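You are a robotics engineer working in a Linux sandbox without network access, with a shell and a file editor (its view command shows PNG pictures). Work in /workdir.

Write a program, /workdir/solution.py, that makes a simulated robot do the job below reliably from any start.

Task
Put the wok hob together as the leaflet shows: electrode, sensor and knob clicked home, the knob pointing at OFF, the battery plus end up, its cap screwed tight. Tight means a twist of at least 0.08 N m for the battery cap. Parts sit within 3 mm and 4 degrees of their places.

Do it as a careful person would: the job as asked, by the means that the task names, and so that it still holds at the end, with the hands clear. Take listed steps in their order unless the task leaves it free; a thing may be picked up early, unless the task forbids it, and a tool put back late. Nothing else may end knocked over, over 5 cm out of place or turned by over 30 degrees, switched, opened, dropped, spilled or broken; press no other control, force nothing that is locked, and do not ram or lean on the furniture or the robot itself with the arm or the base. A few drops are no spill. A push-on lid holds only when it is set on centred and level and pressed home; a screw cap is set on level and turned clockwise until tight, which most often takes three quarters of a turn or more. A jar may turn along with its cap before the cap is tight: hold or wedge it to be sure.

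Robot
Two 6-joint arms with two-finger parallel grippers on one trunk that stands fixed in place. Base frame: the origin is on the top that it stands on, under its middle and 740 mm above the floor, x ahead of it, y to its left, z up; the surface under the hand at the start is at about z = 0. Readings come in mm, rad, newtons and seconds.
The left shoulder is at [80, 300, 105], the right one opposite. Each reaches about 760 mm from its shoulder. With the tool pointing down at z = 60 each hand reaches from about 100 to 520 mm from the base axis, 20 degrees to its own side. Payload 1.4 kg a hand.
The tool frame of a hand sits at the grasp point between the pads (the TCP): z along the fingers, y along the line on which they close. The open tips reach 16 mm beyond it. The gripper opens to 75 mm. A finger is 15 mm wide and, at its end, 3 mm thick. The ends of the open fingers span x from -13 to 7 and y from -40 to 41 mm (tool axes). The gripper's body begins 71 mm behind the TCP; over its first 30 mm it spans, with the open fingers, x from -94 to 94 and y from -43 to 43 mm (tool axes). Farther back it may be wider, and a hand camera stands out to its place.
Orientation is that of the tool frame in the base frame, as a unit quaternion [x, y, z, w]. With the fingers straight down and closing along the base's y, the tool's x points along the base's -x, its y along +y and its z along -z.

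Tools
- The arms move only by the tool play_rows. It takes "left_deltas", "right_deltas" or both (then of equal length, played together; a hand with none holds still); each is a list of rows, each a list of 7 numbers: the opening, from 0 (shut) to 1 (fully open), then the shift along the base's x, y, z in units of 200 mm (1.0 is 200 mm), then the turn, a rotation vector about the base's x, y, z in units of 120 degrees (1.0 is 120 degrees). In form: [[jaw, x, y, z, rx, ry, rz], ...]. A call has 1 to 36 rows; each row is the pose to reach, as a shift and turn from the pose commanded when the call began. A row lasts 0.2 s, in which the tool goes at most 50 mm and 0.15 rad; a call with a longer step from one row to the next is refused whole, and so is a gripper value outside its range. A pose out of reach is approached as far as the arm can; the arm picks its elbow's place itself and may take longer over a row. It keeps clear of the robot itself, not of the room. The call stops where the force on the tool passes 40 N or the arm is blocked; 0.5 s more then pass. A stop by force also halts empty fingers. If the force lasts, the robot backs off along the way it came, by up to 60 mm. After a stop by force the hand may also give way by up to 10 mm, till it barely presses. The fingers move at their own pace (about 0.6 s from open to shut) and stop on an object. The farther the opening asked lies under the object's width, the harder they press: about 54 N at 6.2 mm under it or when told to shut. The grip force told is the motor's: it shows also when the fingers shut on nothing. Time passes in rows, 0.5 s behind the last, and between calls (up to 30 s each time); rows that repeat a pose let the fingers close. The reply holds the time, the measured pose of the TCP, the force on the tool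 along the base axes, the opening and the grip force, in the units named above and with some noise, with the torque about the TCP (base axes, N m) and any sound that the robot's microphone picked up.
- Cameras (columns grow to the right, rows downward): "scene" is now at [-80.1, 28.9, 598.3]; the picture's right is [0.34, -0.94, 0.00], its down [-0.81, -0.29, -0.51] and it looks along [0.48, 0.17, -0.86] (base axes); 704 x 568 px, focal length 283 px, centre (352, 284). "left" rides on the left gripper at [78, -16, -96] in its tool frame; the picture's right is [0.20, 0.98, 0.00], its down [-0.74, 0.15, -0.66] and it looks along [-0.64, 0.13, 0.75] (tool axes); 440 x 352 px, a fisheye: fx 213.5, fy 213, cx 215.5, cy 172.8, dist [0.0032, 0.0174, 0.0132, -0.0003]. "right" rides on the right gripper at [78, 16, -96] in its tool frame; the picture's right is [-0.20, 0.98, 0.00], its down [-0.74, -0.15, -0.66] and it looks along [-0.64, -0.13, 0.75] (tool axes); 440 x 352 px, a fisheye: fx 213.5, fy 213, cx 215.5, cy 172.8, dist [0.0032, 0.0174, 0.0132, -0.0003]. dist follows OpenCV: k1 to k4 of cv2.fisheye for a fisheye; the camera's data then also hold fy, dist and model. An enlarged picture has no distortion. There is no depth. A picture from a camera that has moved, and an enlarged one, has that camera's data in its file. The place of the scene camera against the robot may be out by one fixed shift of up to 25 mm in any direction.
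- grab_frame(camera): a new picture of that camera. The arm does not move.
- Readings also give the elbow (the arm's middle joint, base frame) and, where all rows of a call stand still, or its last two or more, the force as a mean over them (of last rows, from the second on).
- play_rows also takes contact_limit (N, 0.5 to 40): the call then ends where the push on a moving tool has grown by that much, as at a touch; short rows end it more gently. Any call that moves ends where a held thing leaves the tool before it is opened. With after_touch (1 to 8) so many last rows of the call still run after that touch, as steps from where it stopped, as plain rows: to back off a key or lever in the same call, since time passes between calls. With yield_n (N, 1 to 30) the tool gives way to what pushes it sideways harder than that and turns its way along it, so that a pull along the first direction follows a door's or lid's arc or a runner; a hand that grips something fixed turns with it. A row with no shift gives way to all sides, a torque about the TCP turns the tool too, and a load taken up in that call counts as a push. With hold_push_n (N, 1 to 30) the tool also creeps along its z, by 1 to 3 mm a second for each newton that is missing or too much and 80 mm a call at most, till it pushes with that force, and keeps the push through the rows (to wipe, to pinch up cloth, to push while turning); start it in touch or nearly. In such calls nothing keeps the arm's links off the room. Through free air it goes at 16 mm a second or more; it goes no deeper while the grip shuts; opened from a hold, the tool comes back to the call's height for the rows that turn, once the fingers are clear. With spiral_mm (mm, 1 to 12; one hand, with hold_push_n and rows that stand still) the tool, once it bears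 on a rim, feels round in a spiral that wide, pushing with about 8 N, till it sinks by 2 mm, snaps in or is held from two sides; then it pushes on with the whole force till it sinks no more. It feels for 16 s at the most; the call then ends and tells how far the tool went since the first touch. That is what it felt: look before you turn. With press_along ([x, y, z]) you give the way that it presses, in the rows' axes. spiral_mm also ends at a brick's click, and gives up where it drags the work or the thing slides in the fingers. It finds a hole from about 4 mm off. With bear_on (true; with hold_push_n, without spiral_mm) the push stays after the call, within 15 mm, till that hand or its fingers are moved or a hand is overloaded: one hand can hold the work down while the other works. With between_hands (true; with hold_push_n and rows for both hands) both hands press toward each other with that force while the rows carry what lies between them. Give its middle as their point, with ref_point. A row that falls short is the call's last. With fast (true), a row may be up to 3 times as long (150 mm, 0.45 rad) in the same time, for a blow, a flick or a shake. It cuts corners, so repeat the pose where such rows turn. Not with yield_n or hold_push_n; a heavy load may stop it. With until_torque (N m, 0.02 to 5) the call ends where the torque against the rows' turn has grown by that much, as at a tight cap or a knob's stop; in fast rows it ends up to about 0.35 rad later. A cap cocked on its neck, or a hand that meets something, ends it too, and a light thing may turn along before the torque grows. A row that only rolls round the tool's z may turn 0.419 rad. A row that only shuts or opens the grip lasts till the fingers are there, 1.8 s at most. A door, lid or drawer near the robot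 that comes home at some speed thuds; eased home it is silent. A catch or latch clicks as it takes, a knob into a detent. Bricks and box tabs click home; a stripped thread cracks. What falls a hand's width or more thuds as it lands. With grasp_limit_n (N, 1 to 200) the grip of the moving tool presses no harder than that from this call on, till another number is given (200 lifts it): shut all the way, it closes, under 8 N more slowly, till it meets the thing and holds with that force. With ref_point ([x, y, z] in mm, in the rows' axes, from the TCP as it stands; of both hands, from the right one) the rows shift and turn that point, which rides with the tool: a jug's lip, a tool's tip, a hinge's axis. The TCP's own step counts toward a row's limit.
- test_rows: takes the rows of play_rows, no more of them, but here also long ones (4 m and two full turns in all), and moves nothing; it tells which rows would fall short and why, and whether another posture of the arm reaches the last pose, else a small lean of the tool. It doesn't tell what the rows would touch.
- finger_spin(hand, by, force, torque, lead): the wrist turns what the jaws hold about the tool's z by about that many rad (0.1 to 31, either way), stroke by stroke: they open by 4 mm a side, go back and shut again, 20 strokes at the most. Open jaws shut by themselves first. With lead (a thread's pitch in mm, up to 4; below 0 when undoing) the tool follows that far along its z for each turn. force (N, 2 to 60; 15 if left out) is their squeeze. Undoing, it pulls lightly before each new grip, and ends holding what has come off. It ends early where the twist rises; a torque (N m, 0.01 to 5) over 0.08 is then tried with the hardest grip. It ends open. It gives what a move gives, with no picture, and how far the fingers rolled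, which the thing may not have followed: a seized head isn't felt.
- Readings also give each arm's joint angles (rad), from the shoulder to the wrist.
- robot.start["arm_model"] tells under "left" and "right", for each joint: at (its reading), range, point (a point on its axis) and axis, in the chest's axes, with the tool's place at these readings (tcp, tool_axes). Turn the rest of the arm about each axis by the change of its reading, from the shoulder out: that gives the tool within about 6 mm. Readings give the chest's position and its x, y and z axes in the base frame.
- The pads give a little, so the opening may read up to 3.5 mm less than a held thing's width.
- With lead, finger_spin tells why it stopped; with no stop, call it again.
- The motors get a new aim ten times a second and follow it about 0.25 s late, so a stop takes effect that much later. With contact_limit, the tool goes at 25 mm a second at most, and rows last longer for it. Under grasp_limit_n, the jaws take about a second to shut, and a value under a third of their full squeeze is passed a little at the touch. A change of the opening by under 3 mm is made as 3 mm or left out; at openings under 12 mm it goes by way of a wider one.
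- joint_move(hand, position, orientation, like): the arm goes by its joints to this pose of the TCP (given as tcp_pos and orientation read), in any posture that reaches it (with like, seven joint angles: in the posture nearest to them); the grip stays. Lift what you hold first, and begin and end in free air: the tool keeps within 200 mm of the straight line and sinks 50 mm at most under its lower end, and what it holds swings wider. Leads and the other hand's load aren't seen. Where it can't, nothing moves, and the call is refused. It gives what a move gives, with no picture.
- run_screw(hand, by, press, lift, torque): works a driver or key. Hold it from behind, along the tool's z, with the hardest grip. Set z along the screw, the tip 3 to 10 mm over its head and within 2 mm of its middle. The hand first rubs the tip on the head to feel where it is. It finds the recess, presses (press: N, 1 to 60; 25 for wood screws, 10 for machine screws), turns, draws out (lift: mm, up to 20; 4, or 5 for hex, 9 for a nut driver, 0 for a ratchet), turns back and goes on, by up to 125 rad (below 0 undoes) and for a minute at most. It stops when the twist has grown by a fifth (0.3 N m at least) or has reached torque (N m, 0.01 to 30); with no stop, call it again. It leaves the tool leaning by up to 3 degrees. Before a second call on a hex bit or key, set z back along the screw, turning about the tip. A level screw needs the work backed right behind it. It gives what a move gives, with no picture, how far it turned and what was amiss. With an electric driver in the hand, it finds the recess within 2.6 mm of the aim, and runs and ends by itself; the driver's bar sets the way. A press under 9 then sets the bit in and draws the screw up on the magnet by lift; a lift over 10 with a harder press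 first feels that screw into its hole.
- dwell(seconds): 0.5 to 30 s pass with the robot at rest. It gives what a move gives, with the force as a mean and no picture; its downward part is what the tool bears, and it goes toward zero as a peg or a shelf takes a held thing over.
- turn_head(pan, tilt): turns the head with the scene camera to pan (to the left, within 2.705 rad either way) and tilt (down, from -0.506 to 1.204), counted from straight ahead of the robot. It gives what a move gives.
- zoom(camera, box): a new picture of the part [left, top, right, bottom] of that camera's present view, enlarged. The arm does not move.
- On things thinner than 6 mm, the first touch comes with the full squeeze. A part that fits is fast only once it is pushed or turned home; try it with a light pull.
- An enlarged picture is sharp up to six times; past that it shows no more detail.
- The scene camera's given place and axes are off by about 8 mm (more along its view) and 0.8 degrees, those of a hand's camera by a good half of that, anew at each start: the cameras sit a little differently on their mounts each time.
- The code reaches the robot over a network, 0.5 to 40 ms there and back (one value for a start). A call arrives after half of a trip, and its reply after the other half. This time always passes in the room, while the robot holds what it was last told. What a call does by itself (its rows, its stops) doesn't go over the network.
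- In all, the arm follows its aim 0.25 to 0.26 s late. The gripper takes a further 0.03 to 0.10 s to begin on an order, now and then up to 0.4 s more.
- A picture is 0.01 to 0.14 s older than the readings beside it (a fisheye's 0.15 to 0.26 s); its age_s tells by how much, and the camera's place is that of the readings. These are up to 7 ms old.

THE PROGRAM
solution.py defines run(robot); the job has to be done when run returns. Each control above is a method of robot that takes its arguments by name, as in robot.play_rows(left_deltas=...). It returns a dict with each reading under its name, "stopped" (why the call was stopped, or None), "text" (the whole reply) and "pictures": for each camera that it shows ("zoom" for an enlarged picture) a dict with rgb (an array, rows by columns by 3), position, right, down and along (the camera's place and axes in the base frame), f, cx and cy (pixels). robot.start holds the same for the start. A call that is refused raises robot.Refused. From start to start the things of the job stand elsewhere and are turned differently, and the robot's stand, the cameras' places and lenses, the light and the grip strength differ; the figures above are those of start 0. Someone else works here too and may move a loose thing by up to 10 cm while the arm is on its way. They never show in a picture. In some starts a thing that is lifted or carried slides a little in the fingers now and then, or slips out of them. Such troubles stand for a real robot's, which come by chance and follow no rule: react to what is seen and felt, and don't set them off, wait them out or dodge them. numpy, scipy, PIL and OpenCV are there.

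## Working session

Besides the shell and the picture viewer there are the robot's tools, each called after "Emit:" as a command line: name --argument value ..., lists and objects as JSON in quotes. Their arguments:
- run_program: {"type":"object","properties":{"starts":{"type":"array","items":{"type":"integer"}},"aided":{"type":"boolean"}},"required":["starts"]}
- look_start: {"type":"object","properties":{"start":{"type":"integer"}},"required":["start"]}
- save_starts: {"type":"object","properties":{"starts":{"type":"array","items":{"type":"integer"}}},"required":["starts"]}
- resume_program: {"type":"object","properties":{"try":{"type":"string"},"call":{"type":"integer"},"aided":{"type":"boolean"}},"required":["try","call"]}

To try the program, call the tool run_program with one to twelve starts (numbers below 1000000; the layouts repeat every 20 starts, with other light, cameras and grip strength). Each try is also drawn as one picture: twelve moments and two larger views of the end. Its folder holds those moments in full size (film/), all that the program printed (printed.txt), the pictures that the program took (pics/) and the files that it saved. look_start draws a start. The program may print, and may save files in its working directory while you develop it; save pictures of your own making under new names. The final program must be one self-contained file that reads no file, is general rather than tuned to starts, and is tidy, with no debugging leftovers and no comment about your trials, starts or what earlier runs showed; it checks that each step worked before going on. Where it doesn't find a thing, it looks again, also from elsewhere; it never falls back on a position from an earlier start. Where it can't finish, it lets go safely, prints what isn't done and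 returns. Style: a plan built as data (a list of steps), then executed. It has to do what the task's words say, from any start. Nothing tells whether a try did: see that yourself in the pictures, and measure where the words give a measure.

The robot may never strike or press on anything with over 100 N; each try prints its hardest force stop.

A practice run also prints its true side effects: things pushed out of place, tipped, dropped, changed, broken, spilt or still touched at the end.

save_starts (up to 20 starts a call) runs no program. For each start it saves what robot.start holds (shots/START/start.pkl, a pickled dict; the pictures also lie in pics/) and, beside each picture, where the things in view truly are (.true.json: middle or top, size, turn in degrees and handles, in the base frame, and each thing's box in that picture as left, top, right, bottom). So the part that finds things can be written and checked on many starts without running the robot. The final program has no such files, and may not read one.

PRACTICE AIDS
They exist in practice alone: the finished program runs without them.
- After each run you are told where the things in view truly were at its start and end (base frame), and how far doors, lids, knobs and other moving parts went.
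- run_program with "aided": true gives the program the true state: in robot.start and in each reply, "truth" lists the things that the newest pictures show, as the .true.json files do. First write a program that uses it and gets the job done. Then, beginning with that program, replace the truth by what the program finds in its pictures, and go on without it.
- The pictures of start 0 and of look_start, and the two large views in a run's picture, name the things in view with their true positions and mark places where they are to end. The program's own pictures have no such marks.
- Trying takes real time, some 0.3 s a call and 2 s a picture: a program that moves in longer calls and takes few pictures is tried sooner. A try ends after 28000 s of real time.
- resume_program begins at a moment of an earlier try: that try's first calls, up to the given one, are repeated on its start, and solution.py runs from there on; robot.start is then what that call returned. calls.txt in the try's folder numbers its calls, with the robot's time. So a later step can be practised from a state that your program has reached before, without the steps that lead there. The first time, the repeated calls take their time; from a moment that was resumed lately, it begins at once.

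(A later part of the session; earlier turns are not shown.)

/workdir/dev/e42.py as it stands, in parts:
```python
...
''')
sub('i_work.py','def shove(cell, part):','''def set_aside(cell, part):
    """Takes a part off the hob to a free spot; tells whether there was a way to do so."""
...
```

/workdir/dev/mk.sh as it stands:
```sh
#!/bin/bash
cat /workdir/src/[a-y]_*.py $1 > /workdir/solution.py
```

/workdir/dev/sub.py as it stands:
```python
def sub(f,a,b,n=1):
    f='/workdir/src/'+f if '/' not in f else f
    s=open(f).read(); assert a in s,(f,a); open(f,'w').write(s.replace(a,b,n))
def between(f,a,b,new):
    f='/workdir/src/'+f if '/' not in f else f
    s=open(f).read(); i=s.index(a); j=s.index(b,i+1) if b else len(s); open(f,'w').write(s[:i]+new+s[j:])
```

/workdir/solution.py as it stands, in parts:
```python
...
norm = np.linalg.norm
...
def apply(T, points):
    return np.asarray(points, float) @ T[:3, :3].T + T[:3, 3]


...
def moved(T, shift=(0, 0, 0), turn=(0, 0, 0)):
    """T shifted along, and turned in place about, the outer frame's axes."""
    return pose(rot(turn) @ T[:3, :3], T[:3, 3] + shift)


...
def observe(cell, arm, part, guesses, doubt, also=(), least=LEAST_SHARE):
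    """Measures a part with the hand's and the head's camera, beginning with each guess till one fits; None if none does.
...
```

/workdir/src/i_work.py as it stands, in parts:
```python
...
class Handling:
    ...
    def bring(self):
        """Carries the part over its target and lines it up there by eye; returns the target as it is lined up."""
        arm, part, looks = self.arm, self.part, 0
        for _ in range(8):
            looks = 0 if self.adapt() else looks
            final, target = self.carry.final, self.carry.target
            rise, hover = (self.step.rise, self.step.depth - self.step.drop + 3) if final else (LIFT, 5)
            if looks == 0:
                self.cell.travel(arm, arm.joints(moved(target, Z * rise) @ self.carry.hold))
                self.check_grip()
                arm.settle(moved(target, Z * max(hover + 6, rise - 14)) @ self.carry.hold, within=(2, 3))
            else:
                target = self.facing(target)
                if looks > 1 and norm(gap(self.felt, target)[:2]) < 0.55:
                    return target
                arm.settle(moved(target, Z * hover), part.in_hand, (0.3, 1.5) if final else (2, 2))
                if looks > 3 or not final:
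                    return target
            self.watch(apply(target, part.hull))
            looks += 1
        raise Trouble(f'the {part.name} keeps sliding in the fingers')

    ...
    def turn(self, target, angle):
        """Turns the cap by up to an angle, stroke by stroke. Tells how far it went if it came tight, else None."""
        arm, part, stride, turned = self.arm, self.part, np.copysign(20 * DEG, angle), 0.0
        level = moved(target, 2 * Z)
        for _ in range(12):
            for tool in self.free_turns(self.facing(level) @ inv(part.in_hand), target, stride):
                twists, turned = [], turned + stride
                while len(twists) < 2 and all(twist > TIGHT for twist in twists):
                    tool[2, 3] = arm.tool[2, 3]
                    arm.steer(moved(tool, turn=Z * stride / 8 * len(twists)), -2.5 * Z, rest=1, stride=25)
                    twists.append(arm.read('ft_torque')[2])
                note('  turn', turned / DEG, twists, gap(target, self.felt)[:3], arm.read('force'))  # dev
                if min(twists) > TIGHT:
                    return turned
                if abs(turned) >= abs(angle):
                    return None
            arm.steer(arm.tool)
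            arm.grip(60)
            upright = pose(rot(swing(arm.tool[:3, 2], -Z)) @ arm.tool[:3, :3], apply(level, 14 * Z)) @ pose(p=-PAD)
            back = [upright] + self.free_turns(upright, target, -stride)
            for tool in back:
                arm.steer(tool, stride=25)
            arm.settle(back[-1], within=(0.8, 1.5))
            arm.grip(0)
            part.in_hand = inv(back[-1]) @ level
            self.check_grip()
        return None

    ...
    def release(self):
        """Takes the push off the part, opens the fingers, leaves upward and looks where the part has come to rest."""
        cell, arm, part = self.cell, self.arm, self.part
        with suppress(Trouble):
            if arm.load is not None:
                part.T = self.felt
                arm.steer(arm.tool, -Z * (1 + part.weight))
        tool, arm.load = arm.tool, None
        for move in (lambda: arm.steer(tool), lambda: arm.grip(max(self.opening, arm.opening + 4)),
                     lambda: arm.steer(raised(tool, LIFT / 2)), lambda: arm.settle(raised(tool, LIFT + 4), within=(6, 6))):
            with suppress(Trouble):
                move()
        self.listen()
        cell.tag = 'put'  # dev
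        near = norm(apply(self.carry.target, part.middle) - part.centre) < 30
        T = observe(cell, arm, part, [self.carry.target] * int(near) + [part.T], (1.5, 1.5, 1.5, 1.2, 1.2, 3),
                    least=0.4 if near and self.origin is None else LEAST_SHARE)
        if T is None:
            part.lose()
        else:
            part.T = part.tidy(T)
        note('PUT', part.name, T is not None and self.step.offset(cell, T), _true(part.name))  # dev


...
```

```bash
cd /workdir/runs; sed -n '/electrode cost/,/TROUBLE the electrode/p' 041_start121/notes.txt | cut -c1-190 | head -50; grep -B8 "TROUBLE the knob" 041_start147/notes.txt | cut -c1-190; grep "found knob" 041_start147/notes.txt
```

```text
[115s c69 v49] electrode cost 5.96 [('L', 75, 12.4, 0.7, '')]
[123s c72 v51] measure electrode [49, 50] 0.93 [141.  45.] [147.  46.] x [-0.18  0.32  0.61] [ 0.53 -0.25  0.69] cam [0.6  0.71 0.36]
[123s c72 v51] true None [-213.9  -203.82    6.81]
[124s c74 v51] settle 1 [-0.38  0.15 -1.93] [ 0.14  0.11 -0.03]
[125s c76 v51] settle 1 [-0.33 -0.45  0.41] [-0.09  0.07 -0.02]
[126s c77 v51] grip 11.20 60.00 [0.0, -1.8, 1.0]
[130s c80 v53] measure electrode [51, 52] 0.70 [99. 28.] [140.4  34. ] x [-1.02  0.26  0.07] [ 0.25 -0.12 -0.11] cam [0.32 0.49 0.22]
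[130s c80 v53] measure electrode [51, 52] 0.71 [101.  28.] [140.4  34. ] x [-0.92  0.47  0.1 ] [ 9.07 -4.43 -0.17] cam [0.32 0.45 0.11]
[131s c80 v53] measure electrode [51, 52] 0.70 [100.  28.] [140.4  34. ] x [-1.12  0.04  0.  ] [-8.58  4.19 -0.06] cam [0.31 0.54 0.31]
[131s c80 v53] measure electrode [51, 52] 0.70 [100.  27.] [139.4  34. ] x [-0.82  0.73  0.08] [19.62 -9.58 -0.23] cam [ 0.32  0.41 -0.06]
[132s c80 v53] measure electrode [51, 52] 0.56 [73. 17.] [125.4  28. ] x [-1.08 -0.27 -1.02] [-12.6    5.87   0.63] cam [ 0.61  0.04 -0.6 ]
[132s c80 v53] measure electrode [51, 52] 0.70 [99. 28.] [140.4  34. ] x [-0.18  0.31  0.1 ] [ 0.24 -0.12 -0.12] cam [0.23 0.52 0.1 ]
[133s c80 v53] measure electrode [51, 52] 0.70 [99. 28.] [140.4  34. ] x [-0.24  0.08  0.42] [ 0.25 -0.12 -0.12] cam [0.28 0.49 0.24]
[134s c80 v53] measure electrode [51, 52] 0.63 [65. 27.] [104.  33.] x [ 0.41  0.14 -1.9 ] [-8.36  4.05  0.05] cam [ 1.08  0.31 -1.73]
[134s c80 v53] measure electrode [51, 52] 0.70 [100.  28.] [140.4  34. ] x [-0.04 -0.64  0.56] [-8.58  4.18 -0.06] cam [0.25 0.51 0.34]
[134s c80 v53] measure electrode [51, 52] 0.33 [32. 15.] [107.6  29. ] x [-0.24 -0.45 -0.17] [2.46 0.   2.81] cam [ 1.94  0.68 -1.19]
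[135s c80 v53] measure electrode [51, 52] 0.71 [103.  28.] [142.4  34. ] x [-0.75 -1.7   0.37] [-19.17   9.34   0.01] cam [0.26 0.54 0.44]
[135s c80 v53] measure electrode [51, 52] 0.56 [71. 19.] [123.  29.] x [ 0.02 -2.75 -0.24] [-14.04   6.57   0.56] cam [ 0.39  0.57 -0.38]
[135s c80 v53] true None [-214.43 -201.82   35.19] 90.82
[146s c82 v53] settle 0 [-0.76  0.98 -2.62] [-0.05  0.33  0.19]
[147s c85 v56] measure electrode [53, 54, 55] 0.82 [81. 33. 33.] [98.2 38.  35.8] x [ 1.22  0.93 -0.02] [-0.3  -0.16 -0.  ] cam [ 1.47  0.   -0.04]
[147s c85 v56] true None [ -9.91  44.49 118.12] 0.40
[155s c94 v56] settle 8 [ 0.04 -0.12 -0.71] [-0.16  0.29 -0.05]
[156s c97 v59] measure electrode [56, 57, 58] 0.72 [18. 36.  8.] [24.  44.6  9. ] x [-0.31 -0.33 -0.33] [0.61 1.29 0.01] cam [ 0.96 -0.28  0.29]
[156s c97 v59] measure electrode [56, 57, 58] 0.64 [18. 30.  7.] [26.  43.2  9. ] x [ 0.83 -0.3  -0.63] [7.54 0.35 0.65] cam [ 1.15 -0.31  0.61]
[156s c97 v59] measure electrode [56, 57, 58] 0.71 [18. 34.  8.] [25.  42.8  9. ] x [-0.63 -0.2  -0.06] [-7.48 -2.31  0.27] cam [ 1.   -0.27  0.32]
[157s c97 v59] measure electrode [56, 57, 58] 0.48 [16. 13.  7.] [24.  32.8 10. ] x [ 1.05  0.25 -1.7 ] [14.2   0.67  2.7 ] cam [ 0.83 -0.29  0.5 ]
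[157s c97 v59] measure electrode [56, 57, 58] 0.24 [ 0. 11.  0.] [ 0. 38.  0.] x [0.28 0.11 0.17] [ 4.62 -0.84 -1.19] cam [ 0.14 -0.16  0.09]
[157s c97 v59] measure electrode [56, 57, 58] 0.71 [19. 34.  9.] [25.  44.8  9. ] x [-0.23 -0.26  0.38] [ 8.17  5.22 -0.02] cam [ 1.14 -0.28  0.6 ]
[157s c97 v59] measure electrode [56, 57, 58] 0.46 [ 6. 13.  1.] [11.  18.8  6. ] x [-0.12 -0.26  0.14] [ 0.08 -1.11  0.19] cam [ 0.74 -0.23  0.4 ]
[158s c97 v59] measure electrode [56, 57, 58] 0.71 [18. 34.  8.] [25.  42.8  9. ] x [ 0.21 -1.67  0.23] [-7.45 -2.26  0.27] cam [ 1.   -0.27  0.33]
[158s c97 v59] measure electrode [56, 57, 58] 0.50 [15. 13.  9.] [23.  32.8 10. ] x [ 1.3   0.91 -0.57] [14.53  1.27  2.55] cam [ 1.27 -0.34  0.69]
[158s c97 v59] measure electrode [56, 57, 58] 0.40 [ 9. 11.  3.] [23.  16.8  9. ] x [ 0.01  0.5  -0.47] [ 0.69 -1.57  0.67] cam [ 1.24 -0.31  0.71]
[158s c97 v59] measure electrode [56, 57, 58] 0.47 [14. 16.  4.] [19.  36.6  8. ] x [-0.53 -0.6  -0.35] [-1.17  0.27  0.32] cam [ 1.42 -0.32  0.75]
[158s c97 v59] true None [-11.24  43.79 108.88] 1.26
[165s c103 v59] settle 5 [0.06 0.25 0.4 ] [ 0.19 -0.14 -0.04]
[167s c106 v62] measure electrode [59, 60, 61] 0.61 [ 0. 33.  0.] [ 0.  46.4  0. ] x [ 0.24 -0.85 -0.15] [-0.45 -0.67  0.  ] cam [-0.08 -0.46 -0.04]
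[168s c106 v62] measure electrode [59, 60, 61] 0.37 [ 0. 18.  0.] [ 0.  40.2  0. ] x [-0.31 -0.76 -0.54] [4.96 0.37 0.36] cam [-0.08 -0.46 -0.04]
[168s c106 v62] measure electrode [59, 60, 61] 0.72 [ 0. 42.  0.] [ 0.  50.4  0. ] x [-1.13 -0.67 -0.61] [-8.47  4.45  1.42] cam [-0.08 -0.46 -0.04]
[168s c106 v62] measure electrode [59, 60, 61] 0.24 [0. 9. 0.] [ 0.  28.8  0. ] x [-0.31  0.75 -0.05] [4.22 2.13 0.1 ] cam [-0.08 -0.46 -0.04]
[169s c106 v62] measure electrode [59, 60, 61] 0.48 [ 0. 22.  0.] [ 0. 38.  0.] x [-1.42  0.62 -1.1 ] [-1.52 -0.96 -0.01] cam [-0.08 -0.46 -0.04]
[170s c106 v62] measure electrode [59, 60, 61] 0.61 [ 0. 34.  0.] [ 0.  47.4  0. ] x [0.24 0.11 0.14] [-0.46 -0.65  0.  ] cam [-0.08 -0.46 -0.04]
[170s c106 v62] measure electrode [59, 60, 61] 0.47 [ 0. 13.  0.] [ 0.  19.6  0. ] x [ 0.77 -0.6   0.52] [3.43 0.76 0.13] cam [-0.08 -0.46 -0.04]
[170s c106 v62] measure electrode [59, 60, 61] 0.68 [ 0. 41.  0.] [ 0.  52.6  0. ] x [-0.55 -1.84 -0.75] [-8.18  3.37  1.21] cam [-0.08 -0.46 -0.04]
[171s c106 v62] measure electrode [59, 60, 61] 0.45 [0. 9. 0.] [ 0.  12.2  0. ] x [-0.35  0.06 -0.31] [ 0.41 -2.17  0.85] cam [-0.08 -0.46 -0.04]
[171s c106 v62] measure electrode [59, 60, 61] 0.48 [ 0. 26.  0.] [ 0.  45.8  0. ] x [-0.16  0.68  0.01] [-5.55 -2.3   0.31] cam [-0.08 -0.46 -0.04]
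[171s c106 v62] true None [-11.94  43.18 107.3 ] 9.66
[171s c106 v62] SLID [ 1.11  0.75 -0.2 ] [ 8.98 -6.12 -0.04]
[178s c106 v62] electrode cost 12.34 [('L', 81, 12.4, 0.0, [-100.0, 182.0, 18.0]), ('L', 68, 12.4, 0.9, '')]
[193s c108 v62] settle 0 [-1.57  0.56 -2.8 ] [ 0.2   0.29 -0.1 ]
[782s c607 v231] measure crown cover [230] 0.57 [21.] [29.] x [-0.05 -0.07 -0.01] [0.06 0.   0.  ] cam [ 0.02 -0.01  0.05]
[782s c607 v231] measure collar [230] 0.83 [40.] [40.] x [ 0.05 -0.13  0.02] [ 0.11 -0.23 -0.  ] cam [ 0.02 -0.02  0.04]
[782s c607 v231] measure battery [230] 0.74 [42.] [49.] x [-0.02  0.33  0.02] [-0.34 -0.2  -0.02] cam [ 0.01 -0.01  0.04]
[783s c607 v231] knob cost 2.25 [('R', 23, 38, 1.1, '')]
[787s c610 v233] measure knob [231, 232] 0.01 [0. 3.] [191.8  34.6] x [-0.06  1.02  0.04] [ 0.03 -0.02 -0.  ] cam [ 0.02 -0.1  -0.01]
[788s c610 v233] measure knob [231, 232] 0.01 [2. 0.] [164.2  18. ] x [ 2.42 -0.83  0.22] [ 0.11  0.03 -1.08] cam [ 0.82 -0.06 -0.  ]
[788s c610 v233] measure knob [231, 232] 0.01 [0. 2.] [189.   24.4] x [-0.46  0.29 -0.01] [0.01 0.01 0.  ] cam [ 0.02 -0.1  -0.01]
[788s c610 v233] true None [-216.15  178.03   13.47]
[788s c610 v233] TROUBLE the knob is not where it was
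[788s c610 v233] STATE
[789s c611 v234] HOB 0.94 [-0.07 -0.03  0.    0.   -0.    0.03]
[795s c617 v240] found knob 0 0.92 [-259.18   83.2    13.92] 179.31 true None
[829s c617 v240] knob cost 16.48 [('L', -128, 38, 0.9, [-75.0, 312.0, 31.0]), ('L', 60, 38, 0.9, '')]
[844s c621 v242] measure knob [240, 241] 0.23 [40.  0.] [169.2   0. ] x [-1.89  1.21 -0.19] [ 1.06  5.12 -0.21] cam [ 0.36 -1.44  0.93]
[844s c621 v242] measure knob [240, 241] 0.22 [41.  0.] [175.6   0. ] x [-3.29  2.24  0.25] [ 1.79 -0.7  -4.22] cam [ 0.52 -1.48  2.  ]
[844s c621 v242] true None [-259.18   83.2    13.92]
[844s c621 v242] TROUBLE the knob is not where it was
[101s c66 v46] found knob 0 1.11 [-216.15  178.03   13.47] 0.38 true None
[795s c617 v240] found knob 0 0.92 [-259.18   83.2    13.92] 179.31 true None
[863s c644 v264] found knob 0 1.13 [-254.     84.93   13.5 ] 0.19 true None
```

```bash
cd /workdir/dev; cat > e43.py <<'EOF'
from sub import *
sub('i_work.py','''        near = norm(apply(self.carry.target, part.middle) - part.centre) < 30
        T = observe(cell, arm, part, [self.carry.target] * int(near) + [part.T], (1.5, 1.5, 1.5, 1.2, 1.2, 3),
''','''        home = moved(self.carry.target, -Z * self.step.drop * self.carry.final)
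        near = norm(apply(self.carry.target, part.middle) - part.centre) < 30
        T = observe(cell, arm, part, [home] * int(near) + [part.T], (1.5, 1.5, 1.5, 1.2, 1.2, 3),
''')
sub('i_work.py','''        for _ in range(8):
            looks = 0''','''        for _ in range(12):
            looks = 0''')
EOF
python e43.py; ./mk.sh; python -m py_compile ../solution.py
cat > mem.sh <<'EOF'
#!/bin/bash
for i in $(seq 1 200); do echo "$(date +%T) $(free -m | awk '/Mem/{print $3,$7}') $(ps -eo rss,comm --sort=-rss | awk 'NR>1&&NR<10{printf "%d ", $1/1024}')"; sleep 15; done > /workdir/dev/mem.log
EOF
chmod +x mem.sh; nohup ./mem.sh >/dev/null 2>&1 &
```

```text
(no output)
```

Emit:
run_program --starts '[150,151,152,153,154,155,156,157,158,159]'

```text
start 150: the program ran to its end; ended at 978 s after 1086 calls; force stops 0; side effects: none; picture: runs/042_start150/film.png
truly, at the start (base frame, mm): burner head middle [464.0, -175.0, 32.0], turned -90.0 degrees; flame ring middle [464.0, -308.0, 19.0], turned -90.0 degrees; ring cover middle [321.0, -286.0, 19.0], turned -6.0 degrees; inner flame crown middle [204.0, -127.0, 12.0], turned -180.0 degrees; inner flame cover middle [167.0, -335.0, 8.0], turned -3.0 degrees; wok stand middle [420.0, 285.0, 49.0], turned -90.0 degrees; knob collar middle [280.0, 316.0, 17.0], turned -17.0 degrees; hob battery middle [247.0, -335.0, 37.0], turned -90.0 degrees; spark electrode middle [278.0, -159.0, 18.0], turned -116.0 degrees; flame sensor middle [183.0, -234.0, 7.0], turned -166.0 degrees; hob knob middle [204.0, 187.0, 20.0], turned -88.0 degrees; battery cap middle [252.0, 458.0, 13.0], turned -50.0 degrees; orange t-shirt middle [368.0, -478.0, 36.0], its own corners (two of the hem, then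 the upper outer ends) [[372.0, -557.0, 5.0], [364.0, -485.0, 5.0], [466.0, -429.0, 5.0], [291.0, -533.0, 5.0]], the middle of its top edge [391.0, -394.0, 9.0], 21% lying open; washing basket middle [377.0, -481.0, 40.0], turned 0.0 degrees; gas rail leaflet middle [641.0, 265.0, 133.0], turned -90.0 degrees; wok hob case middle [372.0, 30.0, 53.0], turned -90.0 degrees
truly, at the end (base frame, mm): burner head middle [406.0, 30.0, 100.0], turned -63.0 degrees; flame ring middle [406.0, 30.0, 105.0], turned -42.0 degrees; ring cover middle [406.0, 31.0, 113.0], turned 59.0 degrees; inner flame crown middle [406.0, 30.0, 121.0], turned 132.0 degrees; inner flame cover middle [406.0, 29.0, 133.0], turned 24.0 degrees; wok stand middle [408.0, 30.0, 109.0], turned -90.0 degrees; knob collar middle [272.0, -45.0, 77.0], turned -33.0 degrees; hob battery middle [272.0, 104.0, 67.0], turned 16.0 degrees; spark electrode middle [361.0, 74.0, 97.0], turned 81.0 degrees; flame sensor middle [361.0, -14.0, 98.0], turned -59.0 degrees; hob knob middle [272.0, -45.0, 95.0], turned -90.0 degrees; battery cap middle [272.0, 105.0, 85.0], turned -153.0 degrees; orange t-shirt middle [368.0, -478.0, 36.0], its own corners (two of the hem, then the upper outer ends) [[372.0, -557.0, 5.0], [364.0, -485.0, 5.0], [466.0, -429.0, 5.0], [291.0, -533.0, 5.0]], the middle of its top edge [391.0, -394.0, 9.0], 21% lying open; washing basket middle [377.0, -481.0, 40.0], turned 0.0 degrees; checked tea towel middle [405.0, 570.0, 21.0], its own corners [[261.0, 570.0, 1.0], [417.0, 506.0, 1.0], [503.0, 634.0, 1.0], [368.0, 613.0, 4.0]], 22% lying open; gas rail leaflet middle [641.0, 265.0, 133.0], turned -90.0 degrees
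flame ring: the flame ring is not where it was
The hob is assembled.

start 151: the program ran to its end; ended at 1118 s after 1171 calls; force stops 0; side effects: none; picture: runs/042_start151/film.png
truly, at the start (base frame, mm): burner head middle [464.0, 25.0, 32.0], turned -90.0 degrees; flame ring middle [464.0, -108.0, 19.0], turned -90.0 degrees; ring cover middle [323.0, -92.0, 19.0], turned -18.0 degrees; inner flame crown middle [371.0, 21.0, 23.0], turned 141.0 degrees; inner flame cover middle [158.0, -62.0, 8.0], turned 108.0 degrees; wok stand middle [420.0, 485.0, 49.0], turned -90.0 degrees; knob collar middle [317.0, 635.0, 14.0], turned 33.0 degrees; hob battery middle [175.0, -148.0, 25.0], turned -69.0 degrees; spark electrode middle [206.0, 58.0, 6.0], turned 159.0 degrees; flame sensor middle [203.0, -115.0, 10.0], turned -164.0 degrees; battery cap middle [197.0, 529.0, 13.0], turned -67.0 degrees; orange t-shirt middle [368.0, -278.0, 36.0], its own corners (two of the hem, then the upper outer ends) [[372.0, -357.0, 5.0], [364.0, -285.0, 5.0], [466.0, -229.0, 5.0], [291.0, -333.0, 5.0]], the middle of its top edge [391.0, -194.0, 9.0], 21% lying open; wok hob case middle [372.0, 230.0, 53.0], turned -90.0 degrees; washing basket middle [377.0, -281.0, 40.0], turned 0.0 degrees; wok hob work board middle [372.0, 230.0, 13.0], turned -90.0 degrees; gas rail leaflet middle [641.0, 465.0, 133.0], turned -90.0 degrees
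truly, at the end (base frame, mm): burner head middle [407.0, 229.0, 100.0], turned -62.0 degrees; flame ring middle [407.0, 230.0, 105.0], turned -47.0 degrees; ring cover middle [407.0, 229.0, 113.0], turned 30.0 degrees; inner flame crown middle [406.0, 230.0, 121.0], turned 170.0 degrees; inner flame cover middle [406.0, 230.0, 133.0], turned 172.0 degrees; wok stand middle [408.0, 232.0, 109.0], turned -180.0 degrees; knob collar middle [272.0, 155.0, 77.0], turned -129.0 degrees; hob battery middle [272.0, 305.0, 67.0], turned 33.0 degrees; spark electrode middle [361.0, 274.0, 97.0], turned 165.0 degrees; flame sensor middle [361.0, 186.0, 98.0], turned -51.0 degrees; hob knob middle [272.0, 155.0, 95.0], turned -90.0 degrees; battery cap middle [272.0, 305.0, 85.0], turned -68.0 degrees; wok hob case middle [372.0, 230.0, 53.0], turned -90.0 degrees; orange t-shirt middle [368.0, -278.0, 36.0], its own corners (two of the hem, then the upper outer ends) [[372.0, -357.0, 5.0], [364.0, -285.0, 5.0], [466.0, -229.0, 5.0], [291.0, -333.0, 5.0]], the middle of its top edge [391.0, -194.0, 9.0], 21% lying open; washing basket middle [377.0, -281.0, 40.0], turned 0.0 degrees; wok hob work board middle [372.0, 230.0, 13.0], turned -90.0 degrees
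The hob is assembled.

start 152: the program ran to its end; ended at 864 s after 933 calls; force stops 0; side effects: none; picture: runs/042_start152/film.png
truly, at the start (base frame, mm): burner head middle [464.0, 25.0, 32.0], turned -90.0 degrees; flame ring middle [464.0, -108.0, 19.0], turned -90.0 degrees; ring cover middle [336.0, -108.0, 19.0], turned -90.0 degrees; inner flame crown middle [348.0, 1.0, 23.0], turned -94.0 degrees; inner flame cover middle [227.0, 58.0, 20.0], turned 147.0 degrees; wok stand middle [420.0, 485.0, 49.0], turned -90.0 degrees; knob collar middle [382.0, 622.0, 17.0], turned -16.0 degrees; hob battery middle [176.0, -138.0, 25.0], turned -159.0 degrees; spark electrode middle [155.0, -41.0, 6.0], turned -159.0 degrees; flame sensor middle [158.0, -87.0, 7.0], turned 58.0 degrees; hob knob middle [206.0, 446.0, 21.0], turned -94.0 degrees; battery cap middle [172.0, 597.0, 13.0], turned -35.0 degrees; orange t-shirt middle [368.0, -278.0, 36.0], its own corners (two of the hem, then the upper outer ends) [[372.0, -357.0, 5.0], [364.0, -285.0, 5.0], [466.0, -229.0, 5.0], [291.0, -333.0, 5.0]], the middle of its top edge [391.0, -194.0, 9.0], 21% lying open; wok hob case middle [372.0, 230.0, 53.0], turned -90.0 degrees; washing basket middle [377.0, -281.0, 40.0], turned 0.0 degrees; wok hob work board middle [372.0, 230.0, 13.0], turned -90.0 degrees
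truly, at the end (base frame, mm): burner head middle [406.0, 230.0, 100.0], turned -71.0 degrees; flame ring middle [406.0, 230.0, 105.0], turned -68.0 degrees; ring cover middle [406.0, 230.0, 113.0], turned -41.0 degrees; inner flame crown middle [407.0, 230.0, 121.0], turned -46.0 degrees; inner flame cover middle [406.0, 229.0, 133.0], turned -145.0 degrees; wok stand middle [405.0, 231.0, 109.0], turned -180.0 degrees; knob collar middle [272.0, 155.0, 77.0], turned -47.0 degrees; hob battery middle [271.0, 304.0, 67.0], turned -63.0 degrees; spark electrode middle [361.0, 274.0, 97.0], turned 98.0 degrees; flame sensor middle [361.0, 186.0, 98.0], turned -114.0 degrees; hob knob middle [272.0, 155.0, 95.0], turned -90.0 degrees; battery cap middle [272.0, 305.0, 85.0], turned -107.0 degrees; orange t-shirt middle [368.0, -278.0, 36.0], its own corners (two of the hem, then the upper outer ends) [[372.0, -357.0, 5.0], [364.0, -285.0, 5.0], [466.0, -229.0, 5.0], [291.0, -333.0, 5.0]], the middle of its top edge [391.0, -194.0, 9.0], 21% lying open; washing basket middle [377.0, -281.0, 40.0], turned 0.0 degrees; wok hob case middle [372.0, 230.0, 53.0], turned -90.0 degrees; wok hob work board middle [372.0, 230.0, 13.0], turned -90.0 degrees
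burner head: the burner head is not where it was
The hob is assembled.

start 153: the program ran to its end; ended at 1030 s after 1094 calls; force stops 0; side effects: none; picture: runs/042_start153/film.png
truly, at the start (base frame, mm): burner head middle [464.0, -75.0, 32.0], turned -90.0 degrees; flame ring middle [464.0, -208.0, 19.0], turned -90.0 degrees; ring cover middle [336.0, -208.0, 19.0], turned -90.0 degrees; inner flame crown middle [369.0, -40.0, 23.0], turned 75.0 degrees; inner flame cover middle [257.0, -67.0, 20.0], turned -162.0 degrees; wok stand middle [408.0, 401.0, 49.0], turned -179.0 degrees; knob collar middle [262.0, 390.0, 17.0], turned -90.0 degrees; hob battery middle [188.0, -274.0, 25.0], turned 158.0 degrees; spark electrode middle [206.0, -130.0, 6.0], turned -24.0 degrees; flame sensor middle [182.0, -191.0, 7.0], turned -61.0 degrees; hob knob middle [186.0, 274.0, 13.0], turned 53.0 degrees; battery cap middle [197.0, 440.0, 13.0], turned -167.0 degrees; orange t-shirt middle [368.0, -378.0, 36.0], its own corners (two of the hem, then the upper outer ends) [[372.0, -457.0, 5.0], [364.0, -385.0, 5.0], [466.0, -329.0, 5.0], [291.0, -433.0, 5.0]], the middle of its top edge [391.0, -294.0, 9.0], 21% lying open; washing basket middle [377.0, -381.0, 40.0], turned 0.0 degrees; wok hob case middle [372.0, 130.0, 53.0], turned -90.0 degrees; wok hob work board middle [372.0, 130.0, 13.0], turned -90.0 degrees
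truly, at the end (base frame, mm): burner head middle [407.0, 130.0, 100.0], turned -79.0 degrees; flame ring middle [407.0, 131.0, 105.0], turned -16.0 degrees; ring cover middle [406.0, 130.0, 113.0], turned -31.0 degrees; inner flame crown middle [407.0, 130.0, 121.0], turned 124.0 degrees; inner flame cover middle [407.0, 130.0, 133.0], turned -133.0 degrees; wok stand middle [406.0, 130.0, 109.0], turned 90.0 degrees; knob collar middle [272.0, 55.0, 77.0], turned 180.0 degrees; spark electrode middle [361.0, 174.0, 97.0], turned 154.0 degrees; flame sensor middle [361.0, 86.0, 98.0], turned -59.0 degrees; hob knob middle [272.0, 55.0, 95.0], turned -90.0 degrees; battery cap middle [272.0, 205.0, 85.0], turned -178.0 degrees; orange t-shirt middle [368.0, -378.0, 36.0], its own corners (two of the hem, then the upper outer ends) [[372.0, -457.0, 5.0], [364.0, -385.0, 5.0], [466.0, -329.0, 5.0], [291.0, -433.0, 5.0]], the middle of its top edge [391.0, -294.0, 9.0], 21% lying open; washing basket middle [377.0, -381.0, 40.0], turned 0.0 degrees; gas rail leaflet middle [641.0, 365.0, 133.0], turned -90.0 degrees; wok hob case middle [372.0, 130.0, 53.0], turned -90.0 degrees; light switch rocker middle [735.0, -400.0, 583.0], turned to 7.0 degrees (shut -7.0, open 7.0)
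truly, parts that move: light switch rocker turns from -7 (shut) to 7 (open) degrees: 7 at the start, 7 to 7 on the way, 7 at the end
battery: the fingers do not get down around the battery
The hob is assembled.

start 154: the program ran to its end; ended at 854 s after 953 calls; force stops 0; side effects: none; picture: runs/042_start154/film.png
truly, at the start (base frame, mm): burner head middle [457.0, -89.0, 32.0], turned -2.0 degrees; flame ring middle [464.0, -208.0, 19.0], turned -90.0 degrees; ring cover middle [336.0, -208.0, 19.0], turned -90.0 degrees; inner flame crown middle [323.0, -44.0, 23.0], turned -50.0 degrees; inner flame cover middle [173.0, -43.0, 8.0], turned -159.0 degrees; wok stand middle [420.0, 385.0, 49.0], turned -90.0 degrees; knob collar middle [262.0, 390.0, 17.0], turned -90.0 degrees; hob battery middle [170.0, -239.0, 25.0], turned -67.0 degrees; spark electrode middle [164.0, -137.0, 6.0], turned 109.0 degrees; flame sensor middle [247.0, -180.0, 36.0], turned -90.0 degrees; hob knob middle [186.0, 258.0, 13.0], turned 98.0 degrees; orange t-shirt middle [368.0, -378.0, 36.0], its own corners (two of the hem, then the upper outer ends) [[372.0, -457.0, 5.0], [364.0, -385.0, 5.0], [466.0, -329.0, 5.0], [291.0, -433.0, 5.0]], the middle of its top edge [391.0, -294.0, 9.0], 21% lying open; washing basket middle [377.0, -381.0, 40.0], turned 0.0 degrees; wok hob case middle [372.0, 130.0, 53.0], turned -90.0 degrees; wok hob work board middle [372.0, 130.0, 13.0], turned -90.0 degrees; gas rail leaflet middle [641.0, 365.0, 133.0], turned -90.0 degrees
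truly, at the end (base frame, mm): burner head middle [408.0, 130.0, 100.0], turned 11.0 degrees; flame ring middle [408.0, 131.0, 105.0], turned -17.0 degrees; ring cover middle [409.0, 129.0, 113.0], turned -38.0 degrees; inner flame crown middle [408.0, 130.0, 121.0], turned 17.0 degrees; inner flame cover middle [408.0, 131.0, 133.0], turned -121.0 degrees; wok stand middle [407.0, 131.0, 109.0], turned -180.0 degrees; knob collar middle [272.0, 56.0, 77.0], turned -167.0 degrees; hob battery middle [272.0, 205.0, 67.0], turned 8.0 degrees; spark electrode middle [361.0, 174.0, 97.0], turned 114.0 degrees; flame sensor middle [361.0, 86.0, 98.0], turned -57.0 degrees; hob knob middle [272.0, 55.0, 95.0], turned -90.0 degrees; battery cap middle [272.0, 205.0, 85.0], turned -84.0 degrees; orange t-shirt middle [368.0, -378.0, 36.0], its own corners (two of the hem, then the upper outer ends) [[372.0, -457.0, 5.0], [364.0, -385.0, 5.0], [466.0, -329.0, 5.0], [291.0, -433.0, 5.0]], the middle of its top edge [391.0, -294.0, 9.0], 21% lying open; washing basket middle [377.0, -381.0, 40.0], turned 0.0 degrees; wok hob case middle [372.0, 130.0, 53.0], turned -90.0 degrees; gas rail leaflet middle [641.0, 365.0, 133.0], turned -90.0 degrees
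The hob is assembled.

start 155: the program ran to its end; ended at 896 s after 972 calls; force stops 0; side effects: none; picture: runs/042_start155/film.png
truly, at the start (base frame, mm): burner head middle [464.0, -225.0, 32.0], turned -90.0 degrees; flame ring middle [464.0, -358.0, 19.0], turned -90.0 degrees; ring cover middle [336.0, -358.0, 19.0], turned -90.0 degrees; inner flame crown middle [187.0, -177.0, 11.0], turned 70.0 degrees; inner flame cover middle [161.0, -264.0, 8.0], turned -31.0 degrees; wok stand middle [433.0, 282.0, 49.0], turned -94.0 degrees; knob collar middle [280.0, 255.0, 17.0], turned 120.0 degrees; spark electrode middle [278.0, -269.0, 18.0], turned -178.0 degrees; flame sensor middle [201.0, -331.0, 7.0], turned 62.0 degrees; hob knob middle [163.0, 184.0, 13.0], turned 14.0 degrees; battery cap middle [224.0, 340.0, 25.0], turned -103.0 degrees; wok hob leaflet middle [641.0, -255.0, 133.0], turned -90.0 degrees; checked tea towel middle [405.0, 520.0, 21.0], its own corners [[261.0, 520.0, 1.0], [417.0, 456.0, 1.0], [503.0, 584.0, 1.0], [368.0, 563.0, 4.0]], 22% lying open; orange t-shirt middle [368.0, -528.0, 36.0], its own corners (two of the hem, then the upper outer ends) [[372.0, -607.0, 5.0], [364.0, -535.0, 5.0], [466.0, -479.0, 5.0], [291.0, -583.0, 5.0]], the middle of its top edge [391.0, -444.0, 9.0], 21% lying open; gas rail leaflet middle [641.0, 215.0, 133.0], turned -90.0 degrees; washing basket middle [377.0, -531.0, 40.0], turned 0.0 degrees
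truly, at the end (base frame, mm): burner head middle [407.0, -19.0, 100.0], turned -69.0 degrees; flame ring middle [407.0, -20.0, 105.0], turned -25.0 degrees; ring cover middle [406.0, -21.0, 113.0], turned -12.0 degrees; inner flame crown middle [407.0, -20.0, 121.0], turned 112.0 degrees; inner flame cover middle [407.0, -20.0, 133.0], turned 61.0 degrees; wok stand middle [408.0, -20.0, 109.0], turned -180.0 degrees; knob collar middle [272.0, -95.0, 77.0], turned 42.0 degrees; spark electrode middle [361.0, 24.0, 97.0], turned 68.0 degrees; flame sensor middle [361.0, -64.0, 98.0], turned -63.0 degrees; hob knob middle [272.0, -95.0, 95.0], turned -91.0 degrees; battery cap middle [272.0, 55.0, 85.0], turned 163.0 degrees; orange t-shirt middle [368.0, -528.0, 36.0], its own corners (two of the hem, then the upper outer ends) [[372.0, -607.0, 5.0], [364.0, -535.0, 5.0], [466.0, -479.0, 5.0], [291.0, -583.0, 5.0]], the middle of its top edge [391.0, -444.0, 9.0], 21% lying open; checked tea towel middle [405.0, 520.0, 21.0], its own corners [[261.0, 520.0, 1.0], [417.0, 456.0, 1.0], [503.0, 584.0, 1.0], [368.0, 563.0, 4.0]], 22% lying open; washing basket middle [377.0, -531.0, 40.0], turned 0.0 degrees
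The hob is assembled.

start 156: the program ran to its end; ended at 939 s after 992 calls; force stops 0; side effects: none; picture: runs/042_start156/film.png
truly, at the start (base frame, mm): burner head middle [464.0, -75.0, 32.0], turned -90.0 degrees; flame ring middle [464.0, -208.0, 19.0], turned -90.0 degrees; ring cover middle [336.0, -208.0, 19.0], turned -90.0 degrees; inner flame crown middle [384.0, -70.0, 23.0], turned -179.0 degrees; inner flame cover middle [149.0, -67.0, 8.0], turned 77.0 degrees; wok stand middle [420.0, 456.0, 49.0], turned -90.0 degrees; knob collar middle [262.0, 390.0, 17.0], turned -90.0 degrees; hob battery middle [150.0, -255.0, 25.0], turned 104.0 degrees; spark electrode middle [203.0, -71.0, 6.0], turned -173.0 degrees; flame sensor middle [205.0, -205.0, 6.0], turned -159.0 degrees; hob knob middle [219.0, 318.0, 25.0], turned -155.0 degrees; orange t-shirt middle [368.0, -378.0, 36.0], its own corners (two of the hem, then the upper outer ends) [[372.0, -457.0, 5.0], [364.0, -385.0, 5.0], [466.0, -329.0, 5.0], [291.0, -433.0, 5.0]], the middle of its top edge [391.0, -294.0, 9.0], 21% lying open; washing basket middle [377.0, -381.0, 40.0], turned 0.0 degrees; wok hob case middle [372.0, 130.0, 53.0], turned -90.0 degrees; wok hob work board middle [372.0, 130.0, 13.0], turned -90.0 degrees; gas rail leaflet middle [641.0, 365.0, 133.0], turned -90.0 degrees
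truly, at the end (base frame, mm): burner head middle [407.0, 130.0, 100.0], turned -74.0 degrees; flame ring middle [406.0, 131.0, 105.0], turned -19.0 degrees; ring cover middle [407.0, 130.0, 113.0], turned -61.0 degrees; inner flame crown middle [407.0, 131.0, 121.0], turned 178.0 degrees; inner flame cover middle [407.0, 131.0, 133.0], turned 134.0 degrees; wok stand middle [408.0, 131.0, 109.0], turned -179.0 degrees; knob collar middle [272.0, 55.0, 77.0], turned 175.0 degrees; spark electrode middle [361.0, 174.0, 97.0], turned 115.0 degrees; flame sensor middle [361.0, 86.0, 98.0], turned -9.0 degrees; hob knob middle [272.0, 55.0, 95.0], turned -89.0 degrees; battery cap middle [272.0, 205.0, 85.0], turned -88.0 degrees; orange t-shirt middle [368.0, -378.0, 36.0], its own corners (two of the hem, then the upper outer ends) [[372.0, -457.0, 5.0], [364.0, -385.0, 5.0], [466.0, -329.0, 5.0], [291.0, -433.0, 5.0]], the middle of its top edge [391.0, -294.0, 9.0], 21% lying open; washing basket middle [377.0, -381.0, 40.0], turned 0.0 degrees; wok hob case middle [372.0, 130.0, 53.0], turned -90.0 degrees; gas rail leaflet middle [641.0, 365.0, 133.0], turned -90.0 degrees; light switch rocker middle [735.0, -400.0, 583.0], turned to 7.0 degrees (shut -7.0, open 7.0)
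truly, parts that move: light switch rocker turns from -7 (shut) to 7 (open) degrees: 7 at the start, 7 to 7 on the way, 7 at the end
crown cover: the crown cover is not where it was
The hob is assembled.

start 157: the program ran to its end; ended at 847 s after 919 calls; force stops 0; side effects: none; picture: runs/042_start157/film.png
truly, at the start (base frame, mm): burner head middle [464.0, -175.0, 32.0], turned -90.0 degrees; flame ring middle [464.0, -308.0, 19.0], turned -90.0 degrees; ring cover middle [336.0, -308.0, 19.0], turned -90.0 degrees; inner flame crown middle [368.0, -164.0, 23.0], turned -161.0 degrees; inner flame cover middle [234.0, -137.0, 20.0], turned -8.0 degrees; wok stand middle [420.0, 285.0, 49.0], turned -90.0 degrees; knob collar middle [276.0, 302.0, 17.0], turned -81.0 degrees; hob battery middle [195.0, -375.0, 25.0], turned 68.0 degrees; spark electrode middle [173.0, -235.0, 6.0], turned -167.0 degrees; flame sensor middle [159.0, -286.0, 7.0], turned -40.0 degrees; hob knob middle [157.0, 156.0, 13.0], turned 66.0 degrees; battery cap middle [188.0, 399.0, 13.0], turned 1.0 degrees; orange t-shirt middle [368.0, -478.0, 36.0], its own corners (two of the hem, then the upper outer ends) [[372.0, -557.0, 5.0], [364.0, -485.0, 5.0], [466.0, -429.0, 5.0], [291.0, -533.0, 5.0]], the middle of its top edge [391.0, -394.0, 9.0], 21% lying open; washing basket middle [377.0, -481.0, 40.0], turned 0.0 degrees; gas rail leaflet middle [641.0, 265.0, 133.0], turned -90.0 degrees; wok hob leaflet middle [651.0, -191.0, 133.0], turned -91.0 degrees
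truly, at the end (base frame, mm): burner head middle [407.0, 29.0, 100.0], turned -63.0 degrees; flame ring middle [407.0, 30.0, 105.0], turned -43.0 degrees; ring cover middle [407.0, 30.0, 113.0], turned -19.0 degrees; inner flame crown middle [407.0, 29.0, 121.0], turned -123.0 degrees; inner flame cover middle [407.0, 29.0, 133.0], turned -47.0 degrees; wok stand middle [408.0, 29.0, 109.0], turned -90.0 degrees; knob collar middle [271.0, -45.0, 77.0], turned -174.0 degrees; hob battery middle [271.0, 105.0, 67.0], turned 89.0 degrees; spark electrode middle [361.0, 74.0, 97.0], turned 159.0 degrees; flame sensor middle [361.0, -14.0, 98.0], turned 162.0 degrees; hob knob middle [272.0, -45.0, 95.0], turned -91.0 degrees; battery cap middle [272.0, 105.0, 85.0], turned -121.0 degrees; orange t-shirt middle [368.0, -478.0, 36.0], its own corners (two of the hem, then the upper outer ends) [[372.0, -557.0, 5.0], [364.0, -485.0, 5.0], [466.0, -429.0, 5.0], [291.0, -533.0, 5.0]], the middle of its top edge [391.0, -394.0, 9.0], 21% lying open; washing basket middle [377.0, -481.0, 40.0], turned 0.0 degrees; checked tea towel middle [405.0, 570.0, 21.0], its own corners [[261.0, 570.0, 1.0], [417.0, 506.0, 1.0], [503.0, 634.0, 1.0], [368.0, 613.0, 4.0]], 22% lying open; gas rail leaflet middle [641.0, 265.0, 133.0], turned -90.0 degrees
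The hob is assembled.

start 158: the program ran to its end; ended at 1044 s after 1125 calls; force stops 0; side effects: none; picture: runs/042_start158/film.png
truly, at the start (base frame, mm): burner head middle [464.0, -75.0, 32.0], turned -90.0 degrees; flame ring middle [464.0, -208.0, 19.0], turned -90.0 degrees; ring cover middle [336.0, -208.0, 19.0], turned -90.0 degrees; inner flame crown middle [305.0, -114.0, 23.0], turned 149.0 degrees; inner flame cover middle [154.0, -257.0, 8.0], turned 27.0 degrees; wok stand middle [420.0, 385.0, 49.0], turned -90.0 degrees; knob collar middle [262.0, 390.0, 17.0], turned -90.0 degrees; hob battery middle [209.0, -236.0, 25.0], turned -65.0 degrees; spark electrode middle [205.0, -99.0, 6.0], turned -19.0 degrees; flame sensor middle [153.0, -157.0, 7.0], turned -68.0 degrees; hob knob middle [158.0, 235.0, 13.0], turned 45.0 degrees; battery cap middle [196.0, 473.0, 13.0], turned 45.0 degrees; orange t-shirt middle [368.0, -378.0, 36.0], its own corners (two of the hem, then the upper outer ends) [[372.0, -457.0, 5.0], [364.0, -385.0, 5.0], [466.0, -329.0, 5.0], [291.0, -433.0, 5.0]], the middle of its top edge [391.0, -294.0, 9.0], 21% lying open; washing basket middle [377.0, -381.0, 40.0], turned 0.0 degrees; wok hob case middle [372.0, 130.0, 53.0], turned -90.0 degrees; wok hob work board middle [372.0, 130.0, 13.0], turned -90.0 degrees
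truly, at the end (base frame, mm): burner head middle [406.0, 130.0, 100.0], turned -81.0 degrees; flame ring middle [407.0, 130.0, 105.0], turned -14.0 degrees; ring cover middle [405.0, 131.0, 113.0], turned -71.0 degrees; inner flame crown middle [406.0, 131.0, 121.0], turned 160.0 degrees; inner flame cover middle [406.0, 131.0, 133.0], turned -60.0 degrees; wok stand middle [407.0, 130.0, 109.0], turned 180.0 degrees; knob collar middle [272.0, 56.0, 77.0], turned 171.0 degrees; spark electrode middle [361.0, 174.0, 97.0], turned 77.0 degrees; flame sensor middle [361.0, 86.0, 98.0], turned -75.0 degrees; hob knob middle [272.0, 55.0, 95.0], turned -90.0 degrees; battery cap middle [272.0, 205.0, 85.0], turned 3.0 degrees; orange t-shirt middle [368.0, -378.0, 36.0], its own corners (two of the hem, then the upper outer ends) [[372.0, -457.0, 5.0], [364.0, -385.0, 5.0], [466.0, -329.0, 5.0], [291.0, -433.0, 5.0]], the middle of its top edge [391.0, -294.0, 9.0], 21% lying open; washing basket middle [377.0, -381.0, 40.0], turned 0.0 degrees; gas rail leaflet middle [641.0, 365.0, 133.0], turned -90.0 degrees; wok hob case middle [372.0, 130.0, 53.0], turned -90.0 degrees; light switch rocker middle [735.0, -400.0, 583.0], turned to 7.0 degrees (shut -7.0, open 7.0)
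truly, parts that move: light switch rocker turns from -7 (shut) to 7 (open) degrees: 7 at the start, 7 to 7 on the way, 7 at the end
crown: the left arm was halted: stopped in row 4 (left hand): the held thing left the tool; the commanded pose is now the measured one
crown: the crown is not where it was
crown: the crown is not where it was
The hob is assembled.

start 159: the program ran to its end; ended at 945 s after 1009 calls; force stops 0; side effects: none; picture: runs/042_start159/film.png
truly, at the start (base frame, mm): burner head middle [451.0, -170.0, 32.0], turned -180.0 degrees; flame ring middle [464.0, -308.0, 19.0], turned -90.0 degrees; ring cover middle [336.0, -308.0, 19.0], turned -90.0 degrees; inner flame crown middle [352.0, -170.0, 23.0], turned -90.0 degrees; inner flame cover middle [184.0, -305.0, 8.0], turned -9.0 degrees; wok stand middle [420.0, 285.0, 49.0], turned -90.0 degrees; knob collar middle [262.0, 290.0, 17.0], turned -90.0 degrees; spark electrode middle [231.0, -194.0, 18.0], turned 97.0 degrees; flame sensor middle [160.0, -222.0, 7.0], turned 161.0 degrees; hob knob middle [262.0, 210.0, 25.0], turned -65.0 degrees; battery cap middle [182.0, 336.0, 13.0], turned 168.0 degrees; orange t-shirt middle [368.0, -478.0, 36.0], its own corners (two of the hem, then the upper outer ends) [[372.0, -557.0, 5.0], [364.0, -485.0, 5.0], [466.0, -429.0, 5.0], [291.0, -533.0, 5.0]], the middle of its top edge [391.0, -394.0, 9.0], 21% lying open; washing basket middle [377.0, -481.0, 40.0], turned 0.0 degrees; gas rail leaflet middle [641.0, 265.0, 133.0], turned -90.0 degrees; wok hob leaflet middle [649.0, -237.0, 133.0], turned -91.0 degrees; wok hob case middle [372.0, 30.0, 53.0], turned -90.0 degrees
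truly, at the end (base frame, mm): burner head middle [408.0, 30.0, 100.0], turned -118.0 degrees; flame ring middle [407.0, 30.0, 105.0], turned -38.0 degrees; ring cover middle [406.0, 29.0, 113.0], turned -7.0 degrees; inner flame crown middle [408.0, 30.0, 121.0], turned -74.0 degrees; inner flame cover middle [407.0, 30.0, 133.0], turned -51.0 degrees; wok stand middle [408.0, 30.0, 109.0], turned -90.0 degrees; knob collar middle [272.0, -45.0, 77.0], turned -177.0 degrees; hob battery middle [272.0, 106.0, 67.0], turned -60.0 degrees; spark electrode middle [361.0, 74.0, 97.0], turned 133.0 degrees; flame sensor middle [361.0, -14.0, 98.0], turned -106.0 degrees; hob knob middle [272.0, -45.0, 95.0], turned -90.0 degrees; battery cap middle [272.0, 105.0, 85.0], turned 146.0 degrees; orange t-shirt middle [368.0, -478.0, 36.0], its own corners (two of the hem, then the upper outer ends) [[372.0, -557.0, 5.0], [364.0, -485.0, 5.0], [466.0, -429.0, 5.0], [291.0, -533.0, 5.0]], the middle of its top edge [391.0, -394.0, 9.0], 21% lying open; washing basket middle [377.0, -481.0, 40.0], turned 0.0 degrees; checked tea towel middle [405.0, 570.0, 21.0], its own corners [[261.0, 570.0, 1.0], [417.0, 506.0, 1.0], [503.0, 634.0, 1.0], [368.0, 613.0, 4.0]], 22% lying open; gas rail leaflet middle [641.0, 265.0, 133.0], turned -90.0 degrees
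burner head: the right arm was halted: stopped in row 7 (right hand): the held thing left the tool; the commanded pose is now the measured one
crown cover: the left arm was halted: out of reach, approached as far as the arm can: row 2 (row 2: the arm would meet the other arm; short by 9.0 mm and 0.0 rad)
The hob is assembled.
```

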